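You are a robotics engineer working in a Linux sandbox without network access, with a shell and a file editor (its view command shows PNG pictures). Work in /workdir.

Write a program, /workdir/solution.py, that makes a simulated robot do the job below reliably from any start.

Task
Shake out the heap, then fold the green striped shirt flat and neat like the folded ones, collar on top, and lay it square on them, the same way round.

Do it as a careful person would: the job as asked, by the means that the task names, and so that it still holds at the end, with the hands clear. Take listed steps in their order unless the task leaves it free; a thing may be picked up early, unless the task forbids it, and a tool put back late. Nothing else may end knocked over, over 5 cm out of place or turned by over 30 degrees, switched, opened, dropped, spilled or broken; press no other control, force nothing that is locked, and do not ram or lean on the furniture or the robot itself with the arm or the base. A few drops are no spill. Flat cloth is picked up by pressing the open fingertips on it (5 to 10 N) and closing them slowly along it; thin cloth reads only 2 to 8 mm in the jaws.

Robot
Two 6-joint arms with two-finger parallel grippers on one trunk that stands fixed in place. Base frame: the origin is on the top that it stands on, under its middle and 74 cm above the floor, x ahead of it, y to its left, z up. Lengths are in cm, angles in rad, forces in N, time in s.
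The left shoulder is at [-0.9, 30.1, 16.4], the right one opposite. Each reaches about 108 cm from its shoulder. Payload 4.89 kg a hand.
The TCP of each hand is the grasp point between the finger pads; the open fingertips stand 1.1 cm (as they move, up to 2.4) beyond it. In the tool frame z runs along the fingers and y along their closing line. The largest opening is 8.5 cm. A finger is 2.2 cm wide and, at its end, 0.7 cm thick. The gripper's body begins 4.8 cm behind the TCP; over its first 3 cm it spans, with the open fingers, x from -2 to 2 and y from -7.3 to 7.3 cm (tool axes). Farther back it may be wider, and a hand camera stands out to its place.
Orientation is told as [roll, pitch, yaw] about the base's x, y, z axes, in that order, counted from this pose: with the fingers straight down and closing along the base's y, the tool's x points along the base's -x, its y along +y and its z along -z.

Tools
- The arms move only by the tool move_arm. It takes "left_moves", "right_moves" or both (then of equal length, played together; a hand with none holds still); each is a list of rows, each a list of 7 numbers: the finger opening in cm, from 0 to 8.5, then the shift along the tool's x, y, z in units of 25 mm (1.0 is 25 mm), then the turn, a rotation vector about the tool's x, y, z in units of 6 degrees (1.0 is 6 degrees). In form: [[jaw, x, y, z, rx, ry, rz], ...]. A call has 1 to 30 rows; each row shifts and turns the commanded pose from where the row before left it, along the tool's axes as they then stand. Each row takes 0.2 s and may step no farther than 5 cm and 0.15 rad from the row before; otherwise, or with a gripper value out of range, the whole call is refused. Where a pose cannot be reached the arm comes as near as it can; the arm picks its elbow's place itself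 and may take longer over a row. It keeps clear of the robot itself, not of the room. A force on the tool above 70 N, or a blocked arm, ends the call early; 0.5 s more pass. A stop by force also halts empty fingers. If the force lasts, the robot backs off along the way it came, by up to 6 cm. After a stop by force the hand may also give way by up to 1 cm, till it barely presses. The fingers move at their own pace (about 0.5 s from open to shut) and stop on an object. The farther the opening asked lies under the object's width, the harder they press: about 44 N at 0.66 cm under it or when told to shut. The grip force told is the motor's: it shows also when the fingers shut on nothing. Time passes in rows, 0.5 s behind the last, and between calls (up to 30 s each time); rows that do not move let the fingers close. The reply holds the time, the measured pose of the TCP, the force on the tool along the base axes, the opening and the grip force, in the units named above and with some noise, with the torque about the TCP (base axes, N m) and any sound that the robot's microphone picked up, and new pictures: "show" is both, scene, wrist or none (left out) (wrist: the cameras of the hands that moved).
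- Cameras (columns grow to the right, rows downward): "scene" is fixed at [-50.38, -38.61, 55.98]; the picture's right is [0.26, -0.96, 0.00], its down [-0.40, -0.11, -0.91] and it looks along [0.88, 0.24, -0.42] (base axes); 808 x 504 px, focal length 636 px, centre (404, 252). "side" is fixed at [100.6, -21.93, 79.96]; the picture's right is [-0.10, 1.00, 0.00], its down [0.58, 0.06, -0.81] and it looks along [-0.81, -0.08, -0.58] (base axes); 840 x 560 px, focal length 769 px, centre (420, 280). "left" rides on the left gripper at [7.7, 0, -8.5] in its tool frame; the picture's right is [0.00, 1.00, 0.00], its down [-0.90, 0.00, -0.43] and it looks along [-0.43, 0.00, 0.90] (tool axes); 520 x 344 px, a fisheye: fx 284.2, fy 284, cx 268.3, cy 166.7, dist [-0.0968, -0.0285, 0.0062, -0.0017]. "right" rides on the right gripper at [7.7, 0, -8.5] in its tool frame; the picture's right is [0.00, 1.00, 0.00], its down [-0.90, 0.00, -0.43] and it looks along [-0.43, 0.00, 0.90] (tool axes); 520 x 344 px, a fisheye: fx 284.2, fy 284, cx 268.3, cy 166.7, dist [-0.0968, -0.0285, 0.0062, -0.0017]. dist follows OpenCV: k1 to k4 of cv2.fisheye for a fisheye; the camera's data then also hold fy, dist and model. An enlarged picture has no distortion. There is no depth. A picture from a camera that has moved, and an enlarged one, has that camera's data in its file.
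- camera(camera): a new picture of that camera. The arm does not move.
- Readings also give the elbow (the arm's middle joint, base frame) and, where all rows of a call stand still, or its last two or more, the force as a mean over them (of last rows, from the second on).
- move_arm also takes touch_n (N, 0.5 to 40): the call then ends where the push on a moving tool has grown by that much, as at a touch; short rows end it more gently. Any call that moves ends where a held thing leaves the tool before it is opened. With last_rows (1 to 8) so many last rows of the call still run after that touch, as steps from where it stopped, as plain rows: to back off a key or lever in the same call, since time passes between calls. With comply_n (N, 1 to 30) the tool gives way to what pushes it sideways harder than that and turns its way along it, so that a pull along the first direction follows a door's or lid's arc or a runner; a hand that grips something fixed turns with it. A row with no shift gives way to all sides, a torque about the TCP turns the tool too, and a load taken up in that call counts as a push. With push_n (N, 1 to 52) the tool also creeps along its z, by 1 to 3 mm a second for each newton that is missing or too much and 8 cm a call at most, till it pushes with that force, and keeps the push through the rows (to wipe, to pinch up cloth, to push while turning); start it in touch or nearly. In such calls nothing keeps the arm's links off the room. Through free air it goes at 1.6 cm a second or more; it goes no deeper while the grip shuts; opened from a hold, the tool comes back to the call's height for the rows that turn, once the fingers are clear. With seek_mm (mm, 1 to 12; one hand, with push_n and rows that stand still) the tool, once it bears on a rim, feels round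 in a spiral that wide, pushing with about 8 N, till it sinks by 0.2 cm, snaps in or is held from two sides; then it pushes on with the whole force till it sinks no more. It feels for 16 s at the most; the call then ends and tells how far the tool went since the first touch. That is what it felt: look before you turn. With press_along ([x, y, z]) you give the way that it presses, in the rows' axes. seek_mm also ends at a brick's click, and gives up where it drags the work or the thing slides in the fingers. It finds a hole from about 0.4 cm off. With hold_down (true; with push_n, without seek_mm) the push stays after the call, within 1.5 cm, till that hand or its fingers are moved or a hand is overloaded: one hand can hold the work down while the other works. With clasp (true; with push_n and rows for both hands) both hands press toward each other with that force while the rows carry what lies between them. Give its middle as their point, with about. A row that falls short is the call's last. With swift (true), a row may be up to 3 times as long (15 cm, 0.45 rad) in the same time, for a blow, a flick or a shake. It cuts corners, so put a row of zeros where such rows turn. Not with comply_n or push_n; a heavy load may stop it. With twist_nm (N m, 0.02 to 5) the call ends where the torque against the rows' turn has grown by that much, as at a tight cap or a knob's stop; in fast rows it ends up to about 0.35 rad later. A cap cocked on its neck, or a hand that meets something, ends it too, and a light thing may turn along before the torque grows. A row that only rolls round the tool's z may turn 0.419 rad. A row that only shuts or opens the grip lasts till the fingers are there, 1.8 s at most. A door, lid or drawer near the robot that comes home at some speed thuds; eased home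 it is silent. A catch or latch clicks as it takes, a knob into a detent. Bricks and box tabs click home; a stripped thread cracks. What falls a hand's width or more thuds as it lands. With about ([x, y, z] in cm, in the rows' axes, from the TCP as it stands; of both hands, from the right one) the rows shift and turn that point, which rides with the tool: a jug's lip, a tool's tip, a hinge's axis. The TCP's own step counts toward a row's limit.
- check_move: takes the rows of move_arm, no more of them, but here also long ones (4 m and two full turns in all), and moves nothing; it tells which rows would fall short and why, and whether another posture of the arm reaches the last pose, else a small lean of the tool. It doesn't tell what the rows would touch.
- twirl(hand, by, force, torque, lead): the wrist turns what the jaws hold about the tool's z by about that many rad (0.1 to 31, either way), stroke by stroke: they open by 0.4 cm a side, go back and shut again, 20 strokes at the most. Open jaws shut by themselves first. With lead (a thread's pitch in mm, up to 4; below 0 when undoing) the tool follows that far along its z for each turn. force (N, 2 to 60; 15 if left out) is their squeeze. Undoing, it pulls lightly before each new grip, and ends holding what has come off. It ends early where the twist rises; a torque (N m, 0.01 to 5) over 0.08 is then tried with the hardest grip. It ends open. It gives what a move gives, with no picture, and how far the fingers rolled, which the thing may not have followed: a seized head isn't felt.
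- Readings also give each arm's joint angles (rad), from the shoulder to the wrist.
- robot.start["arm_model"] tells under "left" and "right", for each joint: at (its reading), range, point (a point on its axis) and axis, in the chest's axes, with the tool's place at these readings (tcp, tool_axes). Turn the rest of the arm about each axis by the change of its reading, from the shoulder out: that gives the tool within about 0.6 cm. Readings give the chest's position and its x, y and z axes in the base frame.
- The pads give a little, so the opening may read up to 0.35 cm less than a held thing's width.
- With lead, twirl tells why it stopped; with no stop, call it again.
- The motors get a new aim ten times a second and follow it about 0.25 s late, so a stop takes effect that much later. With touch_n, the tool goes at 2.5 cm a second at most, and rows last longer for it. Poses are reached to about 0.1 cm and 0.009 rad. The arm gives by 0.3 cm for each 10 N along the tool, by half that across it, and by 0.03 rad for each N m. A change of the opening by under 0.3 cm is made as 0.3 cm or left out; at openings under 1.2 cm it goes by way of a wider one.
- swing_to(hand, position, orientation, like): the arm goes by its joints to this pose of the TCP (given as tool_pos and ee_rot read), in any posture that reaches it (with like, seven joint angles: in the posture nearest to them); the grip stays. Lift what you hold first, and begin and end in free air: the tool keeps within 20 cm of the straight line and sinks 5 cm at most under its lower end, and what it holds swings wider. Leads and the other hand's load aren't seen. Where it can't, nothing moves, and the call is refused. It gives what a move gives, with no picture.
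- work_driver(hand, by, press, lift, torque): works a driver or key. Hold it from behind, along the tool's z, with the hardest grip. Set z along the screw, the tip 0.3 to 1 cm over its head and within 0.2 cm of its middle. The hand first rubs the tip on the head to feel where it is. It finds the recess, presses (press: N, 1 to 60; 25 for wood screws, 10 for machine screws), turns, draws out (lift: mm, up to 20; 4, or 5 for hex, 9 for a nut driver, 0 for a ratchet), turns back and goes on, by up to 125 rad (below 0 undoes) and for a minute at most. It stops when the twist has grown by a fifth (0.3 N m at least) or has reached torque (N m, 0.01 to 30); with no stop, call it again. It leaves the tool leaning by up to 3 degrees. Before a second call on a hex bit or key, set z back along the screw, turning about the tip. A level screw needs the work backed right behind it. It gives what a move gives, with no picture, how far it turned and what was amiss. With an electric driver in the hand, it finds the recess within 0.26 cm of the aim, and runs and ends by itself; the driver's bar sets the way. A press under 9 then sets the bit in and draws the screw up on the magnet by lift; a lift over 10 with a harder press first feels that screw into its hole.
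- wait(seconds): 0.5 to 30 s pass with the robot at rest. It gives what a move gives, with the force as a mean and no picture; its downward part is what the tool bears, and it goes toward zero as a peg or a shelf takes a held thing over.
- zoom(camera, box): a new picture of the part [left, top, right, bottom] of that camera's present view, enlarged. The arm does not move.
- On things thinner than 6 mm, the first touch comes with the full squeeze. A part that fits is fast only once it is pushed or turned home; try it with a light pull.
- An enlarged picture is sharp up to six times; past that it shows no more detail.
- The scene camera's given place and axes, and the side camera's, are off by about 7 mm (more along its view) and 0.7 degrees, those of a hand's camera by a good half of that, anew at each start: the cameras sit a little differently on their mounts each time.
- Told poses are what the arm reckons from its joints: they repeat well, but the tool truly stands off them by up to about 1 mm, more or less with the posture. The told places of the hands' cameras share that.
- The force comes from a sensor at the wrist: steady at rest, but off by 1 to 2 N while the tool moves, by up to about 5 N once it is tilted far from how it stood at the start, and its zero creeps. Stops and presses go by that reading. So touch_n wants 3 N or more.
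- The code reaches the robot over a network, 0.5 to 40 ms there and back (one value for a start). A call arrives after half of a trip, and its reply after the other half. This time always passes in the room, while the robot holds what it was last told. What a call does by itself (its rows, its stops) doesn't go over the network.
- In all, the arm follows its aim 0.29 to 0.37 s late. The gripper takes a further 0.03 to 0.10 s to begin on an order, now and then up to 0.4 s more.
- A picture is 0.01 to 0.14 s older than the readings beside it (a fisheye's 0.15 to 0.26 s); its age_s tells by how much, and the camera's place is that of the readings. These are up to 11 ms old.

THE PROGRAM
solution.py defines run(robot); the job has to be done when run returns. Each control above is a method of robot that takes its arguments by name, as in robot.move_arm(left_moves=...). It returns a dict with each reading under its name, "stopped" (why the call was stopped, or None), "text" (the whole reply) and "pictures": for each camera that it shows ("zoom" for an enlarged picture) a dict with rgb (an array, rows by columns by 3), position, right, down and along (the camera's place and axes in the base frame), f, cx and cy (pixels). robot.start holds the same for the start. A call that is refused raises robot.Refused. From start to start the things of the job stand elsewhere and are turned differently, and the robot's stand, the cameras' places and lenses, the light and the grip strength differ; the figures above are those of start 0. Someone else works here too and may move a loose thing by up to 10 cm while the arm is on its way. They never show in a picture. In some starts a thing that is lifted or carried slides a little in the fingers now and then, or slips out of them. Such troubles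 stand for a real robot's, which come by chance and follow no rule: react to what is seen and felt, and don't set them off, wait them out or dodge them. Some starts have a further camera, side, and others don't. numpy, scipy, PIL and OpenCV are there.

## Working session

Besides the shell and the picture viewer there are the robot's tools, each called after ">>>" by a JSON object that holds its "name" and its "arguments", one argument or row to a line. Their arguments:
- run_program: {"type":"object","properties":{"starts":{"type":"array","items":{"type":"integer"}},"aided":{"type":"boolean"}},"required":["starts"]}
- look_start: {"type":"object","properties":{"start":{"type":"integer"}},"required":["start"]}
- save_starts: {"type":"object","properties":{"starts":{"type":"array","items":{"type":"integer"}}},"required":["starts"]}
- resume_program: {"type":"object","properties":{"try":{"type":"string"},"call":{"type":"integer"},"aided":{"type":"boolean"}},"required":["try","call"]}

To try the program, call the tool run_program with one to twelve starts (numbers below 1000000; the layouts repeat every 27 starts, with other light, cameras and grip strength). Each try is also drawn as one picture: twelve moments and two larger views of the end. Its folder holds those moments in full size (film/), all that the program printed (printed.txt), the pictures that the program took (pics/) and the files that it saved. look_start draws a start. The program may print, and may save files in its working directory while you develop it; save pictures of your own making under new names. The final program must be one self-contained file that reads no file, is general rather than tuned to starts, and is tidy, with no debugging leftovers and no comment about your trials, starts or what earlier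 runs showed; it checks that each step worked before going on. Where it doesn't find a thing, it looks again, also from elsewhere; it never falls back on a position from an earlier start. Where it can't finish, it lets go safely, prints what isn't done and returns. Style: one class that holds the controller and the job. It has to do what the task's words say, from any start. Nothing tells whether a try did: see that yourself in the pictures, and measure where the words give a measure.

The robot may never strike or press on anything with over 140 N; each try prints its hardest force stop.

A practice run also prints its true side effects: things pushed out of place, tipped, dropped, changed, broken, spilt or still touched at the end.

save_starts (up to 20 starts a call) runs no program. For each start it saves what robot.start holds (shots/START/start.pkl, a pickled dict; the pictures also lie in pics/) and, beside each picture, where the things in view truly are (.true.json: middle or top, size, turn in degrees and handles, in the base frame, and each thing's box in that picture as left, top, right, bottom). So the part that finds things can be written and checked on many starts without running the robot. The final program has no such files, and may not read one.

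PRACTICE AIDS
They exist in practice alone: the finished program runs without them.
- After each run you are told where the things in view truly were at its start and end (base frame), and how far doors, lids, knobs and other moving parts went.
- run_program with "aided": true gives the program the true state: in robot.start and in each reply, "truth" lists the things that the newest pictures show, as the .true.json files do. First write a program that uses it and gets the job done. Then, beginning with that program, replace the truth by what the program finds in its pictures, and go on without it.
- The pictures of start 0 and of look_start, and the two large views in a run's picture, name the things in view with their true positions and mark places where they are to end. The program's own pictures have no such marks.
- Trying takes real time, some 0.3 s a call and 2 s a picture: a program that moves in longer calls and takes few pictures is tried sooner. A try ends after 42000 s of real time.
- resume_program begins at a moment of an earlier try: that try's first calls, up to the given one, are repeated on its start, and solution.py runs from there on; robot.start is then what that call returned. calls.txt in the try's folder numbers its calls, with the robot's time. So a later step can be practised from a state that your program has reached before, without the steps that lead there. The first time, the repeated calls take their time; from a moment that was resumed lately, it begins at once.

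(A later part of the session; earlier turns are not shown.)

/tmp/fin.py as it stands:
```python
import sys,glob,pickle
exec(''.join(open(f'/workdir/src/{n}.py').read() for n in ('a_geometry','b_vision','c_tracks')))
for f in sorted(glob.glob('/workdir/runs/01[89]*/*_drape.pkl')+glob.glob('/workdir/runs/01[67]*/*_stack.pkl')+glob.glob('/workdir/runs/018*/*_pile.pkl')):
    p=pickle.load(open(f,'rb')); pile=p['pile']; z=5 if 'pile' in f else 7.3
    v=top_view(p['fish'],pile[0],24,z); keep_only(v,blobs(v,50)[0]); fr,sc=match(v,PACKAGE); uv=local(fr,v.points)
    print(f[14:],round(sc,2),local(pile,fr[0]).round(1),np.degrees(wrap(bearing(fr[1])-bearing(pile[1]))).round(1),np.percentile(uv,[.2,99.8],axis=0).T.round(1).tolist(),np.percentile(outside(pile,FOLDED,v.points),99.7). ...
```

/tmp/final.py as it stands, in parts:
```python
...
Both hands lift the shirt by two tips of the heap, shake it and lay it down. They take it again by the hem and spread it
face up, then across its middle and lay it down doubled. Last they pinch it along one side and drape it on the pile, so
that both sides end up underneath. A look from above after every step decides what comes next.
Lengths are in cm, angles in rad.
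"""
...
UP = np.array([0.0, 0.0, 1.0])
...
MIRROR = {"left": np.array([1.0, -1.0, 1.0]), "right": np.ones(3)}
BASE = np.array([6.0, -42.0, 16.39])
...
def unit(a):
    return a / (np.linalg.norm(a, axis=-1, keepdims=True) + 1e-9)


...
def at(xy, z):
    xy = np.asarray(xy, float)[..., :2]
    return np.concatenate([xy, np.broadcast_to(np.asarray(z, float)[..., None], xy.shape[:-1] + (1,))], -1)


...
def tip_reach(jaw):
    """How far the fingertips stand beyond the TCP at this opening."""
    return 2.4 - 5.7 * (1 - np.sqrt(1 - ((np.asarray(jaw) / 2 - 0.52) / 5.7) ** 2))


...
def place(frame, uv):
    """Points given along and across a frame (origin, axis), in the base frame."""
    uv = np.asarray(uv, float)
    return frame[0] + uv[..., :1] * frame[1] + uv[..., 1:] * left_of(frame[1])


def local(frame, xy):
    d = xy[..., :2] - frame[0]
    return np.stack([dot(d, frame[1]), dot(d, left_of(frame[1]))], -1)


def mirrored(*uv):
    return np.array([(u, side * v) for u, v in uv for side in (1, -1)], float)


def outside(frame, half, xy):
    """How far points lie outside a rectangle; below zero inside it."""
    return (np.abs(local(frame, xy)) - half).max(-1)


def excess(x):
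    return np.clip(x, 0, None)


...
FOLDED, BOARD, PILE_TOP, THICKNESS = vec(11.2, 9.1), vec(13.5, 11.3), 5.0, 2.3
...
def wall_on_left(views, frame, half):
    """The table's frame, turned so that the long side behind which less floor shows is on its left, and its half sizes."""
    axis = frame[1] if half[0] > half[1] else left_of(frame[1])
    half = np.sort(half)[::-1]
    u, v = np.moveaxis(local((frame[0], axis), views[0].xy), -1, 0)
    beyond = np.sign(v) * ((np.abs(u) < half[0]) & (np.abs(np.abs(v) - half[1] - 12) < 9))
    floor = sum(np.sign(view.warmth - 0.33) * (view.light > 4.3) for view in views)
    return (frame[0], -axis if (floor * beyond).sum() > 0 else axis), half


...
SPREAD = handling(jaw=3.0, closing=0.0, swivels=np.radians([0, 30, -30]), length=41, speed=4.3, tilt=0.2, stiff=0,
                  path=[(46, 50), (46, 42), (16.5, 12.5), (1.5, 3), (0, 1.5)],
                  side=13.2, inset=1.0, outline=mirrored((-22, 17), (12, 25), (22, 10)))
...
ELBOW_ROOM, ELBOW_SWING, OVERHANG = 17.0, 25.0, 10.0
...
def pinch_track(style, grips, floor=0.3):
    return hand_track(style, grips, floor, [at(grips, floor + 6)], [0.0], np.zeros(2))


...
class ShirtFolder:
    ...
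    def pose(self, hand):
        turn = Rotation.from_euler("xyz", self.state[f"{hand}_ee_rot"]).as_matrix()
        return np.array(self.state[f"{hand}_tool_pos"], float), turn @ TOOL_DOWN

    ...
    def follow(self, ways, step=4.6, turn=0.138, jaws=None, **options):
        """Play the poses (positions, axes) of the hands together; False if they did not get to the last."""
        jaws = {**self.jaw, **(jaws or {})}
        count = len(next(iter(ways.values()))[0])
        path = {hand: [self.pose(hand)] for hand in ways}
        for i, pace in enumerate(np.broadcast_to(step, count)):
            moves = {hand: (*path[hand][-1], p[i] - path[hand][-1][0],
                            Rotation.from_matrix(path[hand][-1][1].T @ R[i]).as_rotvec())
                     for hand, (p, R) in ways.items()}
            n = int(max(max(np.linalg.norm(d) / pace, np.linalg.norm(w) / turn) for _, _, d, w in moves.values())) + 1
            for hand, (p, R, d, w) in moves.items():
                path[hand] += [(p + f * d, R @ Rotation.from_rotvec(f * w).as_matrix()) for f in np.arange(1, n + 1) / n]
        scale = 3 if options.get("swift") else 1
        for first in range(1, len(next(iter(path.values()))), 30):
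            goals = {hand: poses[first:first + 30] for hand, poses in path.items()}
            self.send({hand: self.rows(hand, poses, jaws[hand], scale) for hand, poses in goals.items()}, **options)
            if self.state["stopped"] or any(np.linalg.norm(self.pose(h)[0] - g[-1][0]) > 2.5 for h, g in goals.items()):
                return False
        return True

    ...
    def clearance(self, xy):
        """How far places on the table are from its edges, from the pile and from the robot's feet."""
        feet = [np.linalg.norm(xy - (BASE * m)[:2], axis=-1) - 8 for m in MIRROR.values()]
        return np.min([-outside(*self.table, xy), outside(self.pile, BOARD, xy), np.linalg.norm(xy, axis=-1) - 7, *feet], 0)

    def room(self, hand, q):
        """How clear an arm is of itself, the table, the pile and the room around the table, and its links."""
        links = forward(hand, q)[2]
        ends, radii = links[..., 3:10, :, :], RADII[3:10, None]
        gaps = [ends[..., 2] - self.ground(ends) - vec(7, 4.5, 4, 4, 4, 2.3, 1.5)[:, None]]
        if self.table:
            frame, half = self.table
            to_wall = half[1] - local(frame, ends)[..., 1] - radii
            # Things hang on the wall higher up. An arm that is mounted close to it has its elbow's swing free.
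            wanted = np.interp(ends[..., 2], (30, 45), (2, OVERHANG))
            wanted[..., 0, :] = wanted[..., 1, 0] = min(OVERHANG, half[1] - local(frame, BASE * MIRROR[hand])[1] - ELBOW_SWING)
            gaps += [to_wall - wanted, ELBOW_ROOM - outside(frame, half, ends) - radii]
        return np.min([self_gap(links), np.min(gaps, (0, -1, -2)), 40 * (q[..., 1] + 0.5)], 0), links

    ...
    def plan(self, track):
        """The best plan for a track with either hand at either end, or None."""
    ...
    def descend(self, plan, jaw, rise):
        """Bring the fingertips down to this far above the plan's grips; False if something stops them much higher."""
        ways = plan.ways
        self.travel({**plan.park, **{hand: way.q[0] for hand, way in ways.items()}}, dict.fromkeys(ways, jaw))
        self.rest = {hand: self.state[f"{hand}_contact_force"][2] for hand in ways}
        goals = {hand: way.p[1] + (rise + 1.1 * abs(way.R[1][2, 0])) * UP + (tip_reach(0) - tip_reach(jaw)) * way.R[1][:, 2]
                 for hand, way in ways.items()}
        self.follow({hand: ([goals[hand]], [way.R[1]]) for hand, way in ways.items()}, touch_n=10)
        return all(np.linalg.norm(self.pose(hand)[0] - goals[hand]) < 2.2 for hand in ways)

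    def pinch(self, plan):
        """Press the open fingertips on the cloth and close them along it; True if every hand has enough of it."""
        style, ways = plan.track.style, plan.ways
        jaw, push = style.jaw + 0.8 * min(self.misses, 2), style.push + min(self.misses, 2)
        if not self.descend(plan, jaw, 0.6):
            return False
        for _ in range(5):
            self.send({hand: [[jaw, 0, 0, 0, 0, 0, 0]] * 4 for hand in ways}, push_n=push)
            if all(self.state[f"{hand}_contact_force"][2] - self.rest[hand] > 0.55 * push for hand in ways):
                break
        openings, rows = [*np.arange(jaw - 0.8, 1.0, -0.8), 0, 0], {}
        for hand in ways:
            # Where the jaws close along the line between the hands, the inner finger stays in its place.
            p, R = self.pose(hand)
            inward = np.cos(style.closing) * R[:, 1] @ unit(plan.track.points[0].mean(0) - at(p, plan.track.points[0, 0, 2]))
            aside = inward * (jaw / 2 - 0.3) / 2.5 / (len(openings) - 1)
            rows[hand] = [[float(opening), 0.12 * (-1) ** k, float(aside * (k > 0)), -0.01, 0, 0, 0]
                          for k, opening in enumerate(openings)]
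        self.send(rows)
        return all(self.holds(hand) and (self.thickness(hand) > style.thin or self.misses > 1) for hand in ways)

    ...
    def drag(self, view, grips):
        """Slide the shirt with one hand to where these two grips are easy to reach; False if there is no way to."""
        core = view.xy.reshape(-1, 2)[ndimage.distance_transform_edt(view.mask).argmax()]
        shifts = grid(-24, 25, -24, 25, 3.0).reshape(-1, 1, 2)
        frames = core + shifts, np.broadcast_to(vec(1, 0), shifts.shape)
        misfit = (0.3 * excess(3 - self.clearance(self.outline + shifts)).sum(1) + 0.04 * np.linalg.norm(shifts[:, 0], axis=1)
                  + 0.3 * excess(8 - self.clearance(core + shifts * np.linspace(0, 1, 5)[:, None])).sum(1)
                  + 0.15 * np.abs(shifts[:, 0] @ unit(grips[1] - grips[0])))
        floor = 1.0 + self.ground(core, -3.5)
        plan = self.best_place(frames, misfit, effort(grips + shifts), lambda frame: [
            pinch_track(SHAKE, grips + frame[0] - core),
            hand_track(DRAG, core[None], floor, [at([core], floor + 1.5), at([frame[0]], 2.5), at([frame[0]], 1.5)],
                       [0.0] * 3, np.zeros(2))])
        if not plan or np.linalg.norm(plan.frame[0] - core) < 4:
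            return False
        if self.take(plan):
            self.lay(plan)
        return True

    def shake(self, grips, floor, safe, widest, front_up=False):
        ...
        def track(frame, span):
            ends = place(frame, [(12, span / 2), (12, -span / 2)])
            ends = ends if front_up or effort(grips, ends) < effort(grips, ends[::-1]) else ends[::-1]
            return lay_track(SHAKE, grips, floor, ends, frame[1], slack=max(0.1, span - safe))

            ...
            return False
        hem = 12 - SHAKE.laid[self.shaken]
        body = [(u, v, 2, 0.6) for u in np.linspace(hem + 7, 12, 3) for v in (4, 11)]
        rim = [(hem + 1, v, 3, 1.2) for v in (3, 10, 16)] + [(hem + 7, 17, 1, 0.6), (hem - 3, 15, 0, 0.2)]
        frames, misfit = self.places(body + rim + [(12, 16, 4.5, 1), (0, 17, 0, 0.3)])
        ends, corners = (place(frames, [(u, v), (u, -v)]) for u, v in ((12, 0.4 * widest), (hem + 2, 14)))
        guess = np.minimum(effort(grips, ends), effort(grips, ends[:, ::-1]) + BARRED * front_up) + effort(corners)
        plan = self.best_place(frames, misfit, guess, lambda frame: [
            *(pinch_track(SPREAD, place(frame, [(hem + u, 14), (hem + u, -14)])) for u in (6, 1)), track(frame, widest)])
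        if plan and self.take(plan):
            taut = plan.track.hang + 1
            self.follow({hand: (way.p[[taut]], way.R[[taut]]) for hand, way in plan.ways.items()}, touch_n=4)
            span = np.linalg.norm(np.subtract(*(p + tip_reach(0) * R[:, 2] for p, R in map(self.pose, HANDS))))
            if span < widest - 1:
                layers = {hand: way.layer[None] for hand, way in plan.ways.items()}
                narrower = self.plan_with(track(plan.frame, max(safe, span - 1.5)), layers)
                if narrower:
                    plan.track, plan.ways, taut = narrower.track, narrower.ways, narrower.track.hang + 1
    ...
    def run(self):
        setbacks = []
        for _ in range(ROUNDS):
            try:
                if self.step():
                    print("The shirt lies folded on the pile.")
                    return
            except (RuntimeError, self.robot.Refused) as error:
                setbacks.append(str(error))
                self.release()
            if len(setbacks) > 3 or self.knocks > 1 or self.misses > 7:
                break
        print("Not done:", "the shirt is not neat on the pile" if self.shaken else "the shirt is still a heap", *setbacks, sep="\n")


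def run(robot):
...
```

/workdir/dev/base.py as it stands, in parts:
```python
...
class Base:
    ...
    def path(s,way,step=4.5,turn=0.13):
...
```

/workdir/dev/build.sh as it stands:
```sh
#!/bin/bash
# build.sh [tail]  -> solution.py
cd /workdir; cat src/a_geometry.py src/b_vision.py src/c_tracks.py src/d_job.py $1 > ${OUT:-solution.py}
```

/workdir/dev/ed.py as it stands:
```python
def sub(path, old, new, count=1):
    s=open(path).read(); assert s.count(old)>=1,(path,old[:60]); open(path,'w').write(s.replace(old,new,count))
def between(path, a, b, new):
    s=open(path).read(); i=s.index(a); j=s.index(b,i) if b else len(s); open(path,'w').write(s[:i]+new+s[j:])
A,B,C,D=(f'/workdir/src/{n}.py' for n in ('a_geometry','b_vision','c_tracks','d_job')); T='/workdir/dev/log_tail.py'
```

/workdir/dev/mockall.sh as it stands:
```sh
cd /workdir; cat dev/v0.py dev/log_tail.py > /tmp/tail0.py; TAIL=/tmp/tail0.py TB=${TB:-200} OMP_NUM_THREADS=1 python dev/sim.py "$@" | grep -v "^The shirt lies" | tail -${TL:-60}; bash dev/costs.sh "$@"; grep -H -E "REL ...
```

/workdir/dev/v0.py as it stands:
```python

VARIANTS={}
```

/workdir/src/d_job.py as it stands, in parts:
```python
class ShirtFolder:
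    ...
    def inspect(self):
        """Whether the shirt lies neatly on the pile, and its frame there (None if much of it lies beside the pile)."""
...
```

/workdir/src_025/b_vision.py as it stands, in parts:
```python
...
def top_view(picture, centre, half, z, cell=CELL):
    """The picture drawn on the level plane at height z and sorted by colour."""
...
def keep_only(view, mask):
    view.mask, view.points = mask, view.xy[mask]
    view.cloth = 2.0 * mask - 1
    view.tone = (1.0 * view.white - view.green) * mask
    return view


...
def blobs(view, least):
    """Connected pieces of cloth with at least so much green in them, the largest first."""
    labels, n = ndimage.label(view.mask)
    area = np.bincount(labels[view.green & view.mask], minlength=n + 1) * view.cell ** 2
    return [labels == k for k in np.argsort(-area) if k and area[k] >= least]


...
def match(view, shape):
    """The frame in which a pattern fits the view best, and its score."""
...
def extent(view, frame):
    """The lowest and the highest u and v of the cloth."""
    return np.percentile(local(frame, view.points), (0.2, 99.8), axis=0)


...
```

```bash
cd /workdir; python - <<'E'
exec(open('dev/ed.py').read())
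sub(B,'''"""The table's frame, turned so that the long side behind which less floor shows is on its left, and its half sizes."""''','''"""The table's half sizes and its frame, which has the long side with less floor behind it on its left."""''')
sub(B,'''"""The table's half sizes and its frame, which has the long side with less floor behind it on its left."""''','''"""The table's frame, with the long side behind which less floor shows on its left, and its half sizes."""''')
sub(D,'''                path[hand] += [(p + f * d, R @ Rotation.from_rotvec(f * w).as_matrix()) for f in np.arange(1, n + 1) / n]
''','''                shares = np.arange(1, n + 1) / n
                path[hand] += [(p + f * d, R @ Rotation.from_rotvec(f * w).as_matrix()) for f in shares]
''')
sub(D,'''        return np.min([-outside(*self.table, xy), outside(self.pile, BOARD, xy), np.linalg.norm(xy, axis=-1) - 7, *feet], 0)
''','''        post = np.linalg.norm(xy, axis=-1) - 7
        return np.min([-outside(*self.table, xy), outside(self.pile, BOARD, xy), post, *feet], 0)
''')
sub(D,'''            wanted[..., 0, :] = wanted[..., 1, 0] = min(OVERHANG, half[1] - local(frame, BASE * MIRROR[hand])[1] - ELBOW_SWING)
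''','''            mount = half[1] - local(frame, BASE * MIRROR[hand])[1]
            wanted[..., 0, :] = wanted[..., 1, 0] = min(OVERHANG, mount - ELBOW_SWING)
''')
sub(D,'''        goals = {hand: way.p[1] + (rise + 1.1 * abs(way.R[1][2, 0])) * UP + (tip_reach(0) - tip_reach(jaw)) * way.R[1][:, 2]
                 for hand, way in ways.items()}
''','''        shorter = tip_reach(0) - tip_reach(jaw)
        goals = {hand: way.p[1] + (rise + 1.1 * abs(way.R[1][2, 0])) * UP + shorter * way.R[1][:, 2]
                 for hand, way in ways.items()}
''')
sub(D,'''            p, R = self.pose(hand)
            inward = np.cos(style.closing) * R[:, 1] @ unit(plan.track.points[0].mean(0) - at(p, plan.track.points[0, 0, 2]))
''','''            (p, R), middle = self.pose(hand), plan.track.points[0].mean(0)
            inward = np.cos(style.closing) * R[:, 1] @ unit(middle - at(p, middle[2]))
''')
sub(D,'''        misfit = (0.3 * excess(3 - self.clearance(self.outline + shifts)).sum(1) + 0.04 * np.linalg.norm(shifts[:, 0], axis=1)
                  + 0.3 * excess(8 - self.clearance(core + shifts * np.linspace(0, 1, 5)[:, None])).sum(1)
                  + 0.15 * np.abs(shifts[:, 0] @ unit(grips[1] - grips[0])))
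''','''        misfit = (0.3 * excess(3 - self.clearance(self.outline + shifts)).sum(1)
                  + 0.3 * excess(8 - self.clearance(core + shifts * np.linspace(0, 1, 5)[:, None])).sum(1)
                  + 0.04 * np.linalg.norm(shifts[:, 0], axis=1)
                  + 0.15 * np.abs(shifts[:, 0] @ unit(grips[1] - grips[0])))
''')
sub(D,'''            *(pinch_track(SPREAD, place(frame, [(hem + u, 14), (hem + u, -14)])) for u in (6, 1)), track(frame, widest)])
''','''            *(pinch_track(SPREAD, place(frame, mirrored((hem + u, 14)))) for u in (6, 1)), track(frame, widest)])
''')
sub(D,'''        print("Not done:", "the shirt is not neat on the pile" if self.shaken else "the shirt is still a heap", *setbacks, sep="\\n")
''','''        undone = "folded neatly on the pile" if self.shaken else "shaken out, folded or laid on the pile"
        print(f"Not done: the shirt is not {undone}.", *setbacks, sep="\\n")
''')
sub(A,'''face up, then across its middle and lay it down doubled. Last they pinch it along one side and drape it on the pile, so
that both sides end up underneath. A look from above after every step decides what comes next.
Lengths are in cm, angles in rad.''','''face up, then across its middle and lay it down doubled. Last they pinch it along one side, drape it on the pile so that
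both sides end up underneath, and pat it flat. A look from above after every step decides what comes next.
Lengths are in cm, angles in rad.''')
E
awk 'length>120{print FILENAME":"FNR": "length}' src/*.py
OUT=/tmp/final.py bash dev/build.sh; python - <<'E'
import ast,re,collections
s=open('/tmp/final.py').read()
t=ast.parse(s)
names=collections.Counter()
for n in ast.walk(t):
    if isinstance(n,ast.Name) and isinstance(n.ctx,ast.Load): names[n.id]+=1
    if isinstance(n,ast.Attribute) and isinstance(n.ctx,ast.Load): names[n.attr]+=1
defs=set()
for n in ast.walk(t):
    if isinstance(n,(ast.FunctionDef,ast.ClassDef)): defs.add(n.name)
    if isinstance(n,ast.Name) and isinstance(n.ctx,ast.Store): defs.add(n.id)
    if isinstance(n,ast.Attribute) and isinstance(n.ctx,ast.Store): defs.add(n.attr)
    if isinstance(n,ast.arg): defs.add(n.arg)
    if isinstance(n,ast.keyword) and n.arg: defs.add('kw:'+n.arg)
    if isinstance(n,ast.alias): defs.add(n.asname or n.name)
print(sorted(d for d in defs if not names[d.replace('kw:','')]))
# per function unused locals
for f in ast.walk(t):
    if isinstance(f,ast.FunctionDef):
        st={n.id for n in ast.walk(f) if isinstance(n,ast.Name) and isinstance(n.ctx,ast.Store)}|{a.arg for a in f.args.args}
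        ld={n.id for n in ast.walk(f) if isinstance(n,ast.Name) and isinstance(n.ctx,ast.Load)}
        if st-ld-{'_','self'}: print(f.name,st-ld)
E
timeout 540 bash dev/mockall.sh $(seq 0 26)
```

```text
['_', '__init__', 'kw:borderType', 'kw:default', 'kw:indexing', 'kw:initial', 'kw:initial_simplex', 'kw:iterations', 'kw:keepdims', 'kw:method', 'kw:minlength', 'kw:mode', 'kw:push_n', 'kw:sep', 'kw:swift', 'kw:touch_n', 'kw:weights', 'kw:xatol']
forward {'q1'}
0 t=148 cpu=22  drag [6. 9.] | half+ [38 41] -180 | flat+ [51 38] 165 | halved+ [47 44] 135 | pack [0.6 0.5] face 1 side 1
1 t=129 cpu=20  half+ [ 29 -16] -120 | flat+ [ 29 -13] -150 | halved+ [ 38 -13] -105 | pack [ 0.6 -0.5] face 1 side -1
2 t=147 cpu=20  drag [15. 12.] | half+ [38  8] -15 | flat+ [35 17] 30 | halved+ [41 11] -45 | pack [0.7 0.5] face 1 side 1
3 t=136 cpu=24  half+ [ 29 -16] -120 | flat+ [ 35 -10] -150 | halved+ [ 38 -16] -150 | pack [0.7 0.5] face 1 side 1
4 t=135 cpu=17  half+ [32 -4] 135 | flat+ [ 32 -10] -135 | halved+ [ 32 -10] -135 | pack [0.7 0.5] face 1 side 1
5 t=154 cpu=37  drag [9. 3.] | half+ [ 29 -13] -180 | flat+ [ 29 -24] -90 | halved+ [ 26 -10] -30 | pack [ 0.7 -0.5] face 1 side -1
6 t=136 cpu=17  half+ [ 26 -13] -135 | flat+ [ 35 -10] -90 | halved+ [ 35 -16] 165 | pack [ 0.4 -0.5] face 1 side -1
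7 t=143 cpu=17  drag [0. 9.] | half+ [41 41] 165 | flat+ [62 32] 135 | halved+ [53 35] 90 | pack [0.7 0.5] face 1 side 1
8 t=141 cpu=17  half+ [ 29 -16] -120 | flat+ [ 32 -10] -135 | halved+ [ 29 -13] -165 | pack [0.4 0.5] face 1 side 1
9 t=132 cpu=18  half+ [ 29 -16] -120 | flat+ [ 35 -13] 150 | halved+ [ 41 -10] -165 | pack [ 0.7 -0.5] face 1 side -1
10 t=126 cpu=14  half+ [ 35 -19] -135 | flat+ [ 41 -28] -120 | halved+ [ 44 -19] -105 | pack [0.7 0.5] face 1 side 1
11 t=130 cpu=16  half+ [32 -4] 180 | flat+ [ 29 -11] 105 | halved+ [32 -7] 165 | pack [0.7 0.5] face 1 side 1
12 t=151 cpu=31  drag [6. 6.] | half+ [ 26 -13] -180 | flat+ [ 20 -16] 60 | halved+ [ 23 -13] -45 | pack [0.7 0.5] face 1 side 1
13 t=142 cpu=20  drag [12.  9.] | half+ [38  8] -15 | flat+ [35 17] 30 | halved+ [41 11] -45 | pack [0.7 0.5] face 1 side 1
14 t=126 cpu=17  half+ [ 35 -13] 135 | flat+ [ 41 -16] 180 | halved+ [ 41 -13] -165 | pack [0.7 0.5] face 1 side 1
15 t=129 cpu=14  half+ [ 44 -25] -150 | flat+ [ 50 -31] -135 | halved+ [ 50 -28] -90 | pack [0.7 0.5] face 1 side 1
16 t=124 cpu=14  half+ [ 41 -28] -165 | flat+ [ 47 -22] -135 | halved+ [ 44 -22] -105 | pack [0.6 0.5] face 1 side 1
17 t=177 cpu=22  drag [24. 18.] | half- [35 11] 150 | half+ [38  6] -30 | flat+ [38 20] 75 | halved+ [38 11] -45 | pack [0.6 0.5] face 1 side 1
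18 t=154 cpu=20  drag [ 9. -0.] | half+ [23 -4] 165 | flat+ [ 29 -10] -150 | halved+ [20  5] -165 | pack [1.  0.5] face 1 side 1
19 t=147 cpu=20  drag [15.  6.] | half+ [ 29 -13] -180 | flat+ [ 29 -18] -90 | halved+ [ 26 -16] -135 | pack [0.4 0.5] face 1 side 1
20 t=135 cpu=17  half+ [ 29 -10] -135 | flat+ [ 29 -10] -150 | halved+ [35 -4] -165 | pack [1.1 0.5] face 1 side 1
21 t=159 cpu=17  half+ [ 26 -10] -180 | flat+ [ 29 -15] -90 | halved+ [ 28 -13] -0 | pack [0.8 0.5] face 1 side 1
22 t=135 cpu=15  half+ [32 -4] 135 | flat+ [ 32 -10] -135 | halved+ [ 35 -13] -135 | pack [0.7 0.6] face 1 side 1
23 t=143 cpu=17  half+ [ 26 -22] -135 | flat+ [ 32 -19] -90 | halved+ [ 29 -22] -75 | pack [0.5 0.5] face 1 side 1
24 t=159 cpu=24  drag [9. 3.] | half+ [ 29 -13] -180 | flat+ [ 26 -13] 105 | halved+ [ 28 -10] -0 | pack [ 0.6 -0.4] face 1 side -1
25 t=143 cpu=14  half+ [ 32 -16] -135 | flat+ [ 35 -13] -135 | halved+ [ 41 -13] -105 | pack [0.7 0.4] face 1 side 1
26 t=131 cpu=15  half+ [29 -7] -165 | flat+ [ 32 -22] -90 | halved+ [ 29 -22] -75 | pack [0.4 0.5] face 1 side 1
0: drag 0.0 L [0 0]|shake 9.5 L sw45 [11 -11] R sw-45 [21 21]|spread 1.9 R [0 0] L [0 0]|halve 1.8 R [0 0] L [0 0]|drape 1.2 R [15 0] L [0 0]|patting [-8. 7.] 0.0|patting [6. 7.] 0.0|patting [6. -7.] 0.0|patting [-9. -7.] 0.0|
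1: shake 2.2 L [15 0] R [0 0]|spread 2.3 R [0 0] L [0 0]|halve 0.8 R [0 0] L [0 0]|drape 8.7 L [15 0] R [0 0]|patting [-8. 7.] 0.2|patting [6. 7.] 0.0|patting [6. -7.] 4.0|
2: drag 0.0 R [0 0]|shake 2.7 L [-15 0] R [-15 0]|spread 1.7 L [0 0] R [0 0]|halve 1.1 L [-15 0] R [0 0]|drape 1.7 L [15 0] R [0 0]|patting [-9. 7.] 0.0|patting [6. 7.] 0.0|patting [6. -7.] 0.1|patting [-2. -7.] 0.4|
3: shake 2.3 R [15 0] L [0 0]|spread 1.3 R [0 0] L [0 0]|halve 0.6 R [0 0] L [0 0]|drape 7.6 L [15 0] R [0 0]|patting [-8. 7.] 0.5|patting [6. 7.] 0.0|patting [6. -7.] 2.3|patting [-5. -7.] 6.4|
4: shake 1.3 R [15 0] L [0 0]|spread 1.4 R [0 0] L [0 0]|halve 0.8 R [0 0] L [0 0]|drape 2.8 L [15 0] R [0 0]|patting [-8. 7.] 0.1|patting [6. 7.] 0.0|patting [6. -7.] 2.4|patting [-5. -7.] 4.3|
5: drag 0.0 L [0 0]|shake 2.6 L [15 0] R [0 0]|spread 3.0 R [0 0] L [0 0]|halve 4.5 L [15 0] R [30 0]|drape 8.3 L [0 0] R [-15 0]|patting [-8. 7.] 0.0|patting [6. 7.] 0.0|patting [-8. -7.] 0.6|
6: shake 2.7 L [15 0] R [0 0]|spread 0.8 R [0 0] L [0 0]|halve 2.4 R [0 0] L [0 0]|drape 4.0 L [15 0] R [0 0]|patting [-8. 7.] 0.0|patting [6. 7.] 0.0|patting [6. -7.] 0.1|patting [-8. -7.] 0.0|
7: drag 0.2 L [0 0]|shake 9.2 L [30 0] R [30 0]|spread 1.2 R [0 0] L [0 0]|halve 1.4 R [0 0] L [0 0]|drape 1.1 R [15 0] L [0 0]|patting [-9. 7.] 0.0|patting [6. 7.] 0.0|patting [6. -7.] 0.0|patting [-9. -7.] 0.0|
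8: shake 2.0 L [15 0] R [0 0]|spread 1.3 R [0 0] L [0 0]|halve 2.2 R [0 0] L [0 0]|drape 5.1 R [30 0] L [0 0]|patting [-8. 7.] 0.3|patting [6. 7.] 0.0|patting [6. -7.] 2.6|patting [-5. -7.] 6.4|
9: shake 2.3 L [15 0] R [0 0]|spread 0.7 R [0 0] L [0 0]|halve 0.8 R [0 0] L [0 0]|drape 5.5 R [15 0] L [-15 0]|patting [-9. 7.] 0.2|patting [6. 7.] 0.0|patting [6. -7.] 4.0|
10: shake 1.5 L [15 0] R [0 0]|spread 1.6 R [0 0] L [0 0]|halve 0.4 R [0 0] L [0 0]|drape 1.0 L [15 0] R [0 0]|patting [-9. 7.] 0.0|patting [6. 7.] 0.0|patting [6. -7.] 0.0|patting [-8. -7.] 0.0|
11: shake 2.5 L [0 0] R [-15 0]|spread 1.5 R [0 0] L [0 0]|halve 4.6 R sw20 [-14 5] L [0 0]|drape 3.7 R [15 0] L [0 0]|patting [-9. 7.] 0.0|patting [6. 7.] 0.1|patting [6. -7.] 0.1|patting [-9. -7.] 0.0|
12: drag 0.0 L [0 0]|shake 3.1 L [15 0] R [0 0]|spread 4.1 R sw-30 [0 0] L [0 0]|halve 3.5 L [0 0] R [-15 0]|drape 4.2 L [15 0] R [0 0]|patting [-8. 7.] 0.0|patting [6. 7.] 0.0|patting [-8. -7.] 0.0|
13: drag 0.0 R [0 0]|shake 2.9 L [-15 0] R [-15 0]|spread 1.8 L [15 0] R [0 0]|halve 1.1 L [-15 0] R [0 0]|drape 1.9 L [15 0] R [0 0]|patting [-8. 7.] 0.0|patting [6. 7.] 0.0|patting [6. -7.] 0.0|patting [-2. -7.] 0.2|
14: shake 1.2 L [15 0] R [0 0]|spread 0.9 R [0 0] L [0 0]|halve 0.5 R [0 0] L [0 0]|drape 2.1 L [15 0] R [0 0]|patting [-8. 7.] 0.0|patting [6. 7.] 0.0|patting [6. -7.] 0.7|patting [-8. -7.] 0.3|
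15: shake 1.1 L [15 0] R [0 0]|spread 1.0 R [0 0] L [0 0]|halve 0.5 R [0 0] L [0 0]|drape 1.3 L [15 0] R [0 0]|patting [-8. 7.] 0.0|patting [6. 7.] 0.0|patting [6. -7.] 0.0|patting [-8. -7.] 0.0|
16: shake 1.0 L [15 0] R [0 0]|spread 1.1 R [0 0] L [0 0]|halve 0.3 R [0 0] L [0 0]|drape 1.0 L [15 0] R [0 0]|patting [-9. 7.] 0.0|patting [6. 7.] 0.0|patting [6. -7.] 0.1|patting [-8. -7.] 0.1|
17: drag 0.0 R [0 0]|shake 3.7 L [-15 0] R [-15 0]|shake 3.1 L [15 0] R [30 0]|spread 2.0 L [0 0] R [0 0]|halve 1.5 L [-15 0] R [0 0]|drape 1.9 L [15 0] R [0 0]|patting [-8. 7.] 0.0|patting [6. 7.] 0.0|patting [6. -7.] 0.0|patting [-2. -7.] 0.2|
18: drag 0.1 R [0 0]|shake 1.3 L [15 0] R [0 0]|spread 2.0 R [0 0] L [0 0]|halve 3.1 R [0 0] L [0 0]|drape 8.2 R [15 0] L [0 0]|patting [-5. 7.] 4.3|patting [6. 7.] 0.6|patting [6. -7.] 0.3|patting [-9. -7.] 4.2|
19: drag 0.4 L [0 0]|shake 2.6 L [15 0] R [0 0]|spread 2.5 R [0 0] L [0 0]|halve 7.6 L [15 0] R [30 0]|drape 5.6 L [30 0] R [15 0]|patting [-9. 7.] 0.0|patting [6. 7.] 0.0|patting [6. -7.] 0.8|patting [-8. -7.] 0.0|
20: shake 2.9 L [0 0] R [-15 0]|spread 1.8 R [0 0] L [0 0]|halve 1.0 R [0 0] L [0 0]|drape 8.9 R sw-20 [14 5] L [-15 0]|patting [-5. 7.] 4.1|patting [6. 7.] 0.4|patting [6. -7.] 0.3|patting [-9. -7.] 4.3|
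21: shake 1.9 L [15 0] R [0 0]|spread 5.0 R [0 0] L [0 0]|halve 3.4 L [0 0] R [15 0]|drape 4.7 R [0 0] L [-15 0]|patting [-9. 7.] 0.0|patting [6. 7.] 0.0|patting [6. -7.] 0.1|patting [-9. -7.] 0.0|
22: shake 1.4 R [15 0] L [0 0]|spread 1.4 R [0 0] L [0 0]|halve 1.5 R [0 0] L [0 0]|drape 1.9 L [15 0] R [0 0]|patting [-8. 7.] 0.0|patting [6. 7.] 0.0|patting [6. -7.] 0.7|patting [-9. -7.] 4.0|
23: shake 2.4 L [15 0] R [0 0]|spread 1.6 R [0 0] L [0 0]|halve 3.4 R [0 0] L [0 0]|drape 3.3 L [15 0] R [0 0]|patting [-9. 7.] 0.0|patting [6. 7.] 0.0|patting [6. -7.] 0.2|patting [-9. -7.] 0.0|
24: drag 0.0 L [0 0]|shake 2.7 L [15 0] R [0 0]|spread 3.6 R [0 0] L [0 0]|halve 3.0 L [0 0] R [0 0]|drape 9.0 L sw-20 [14 5] R [-15 0]|patting [-8. 7.] 0.0|patting [6. 7.] 0.0|patting [1. -7.] 0.7|patting [-8. -7.] 0.0|
25: shake 2.1 R [15 0] L [0 0]|spread 1.7 R [0 0] L [0 0]|halve 0.4 R [0 0] L [0 0]|drape 1.4 L [15 0] R [0 0]|patting [-8. 7.] 0.0|patting [6. 7.] 0.0|patting [6. -7.] 0.2|patting [-9. -7.] 2.5|
26: shake 2.9 L [15 0] R [15 0]|spread 1.6 R [0 0] L [0 0]|halve 3.0 R [0 0] L [0 0]|drape 4.6 L [15 0] R [0 0]|patting [-8. 7.] 0.0|patting [6. 7.] 0.0|patting [6. -7.] 0.2|patting [-8. -7.] 0.0|
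```

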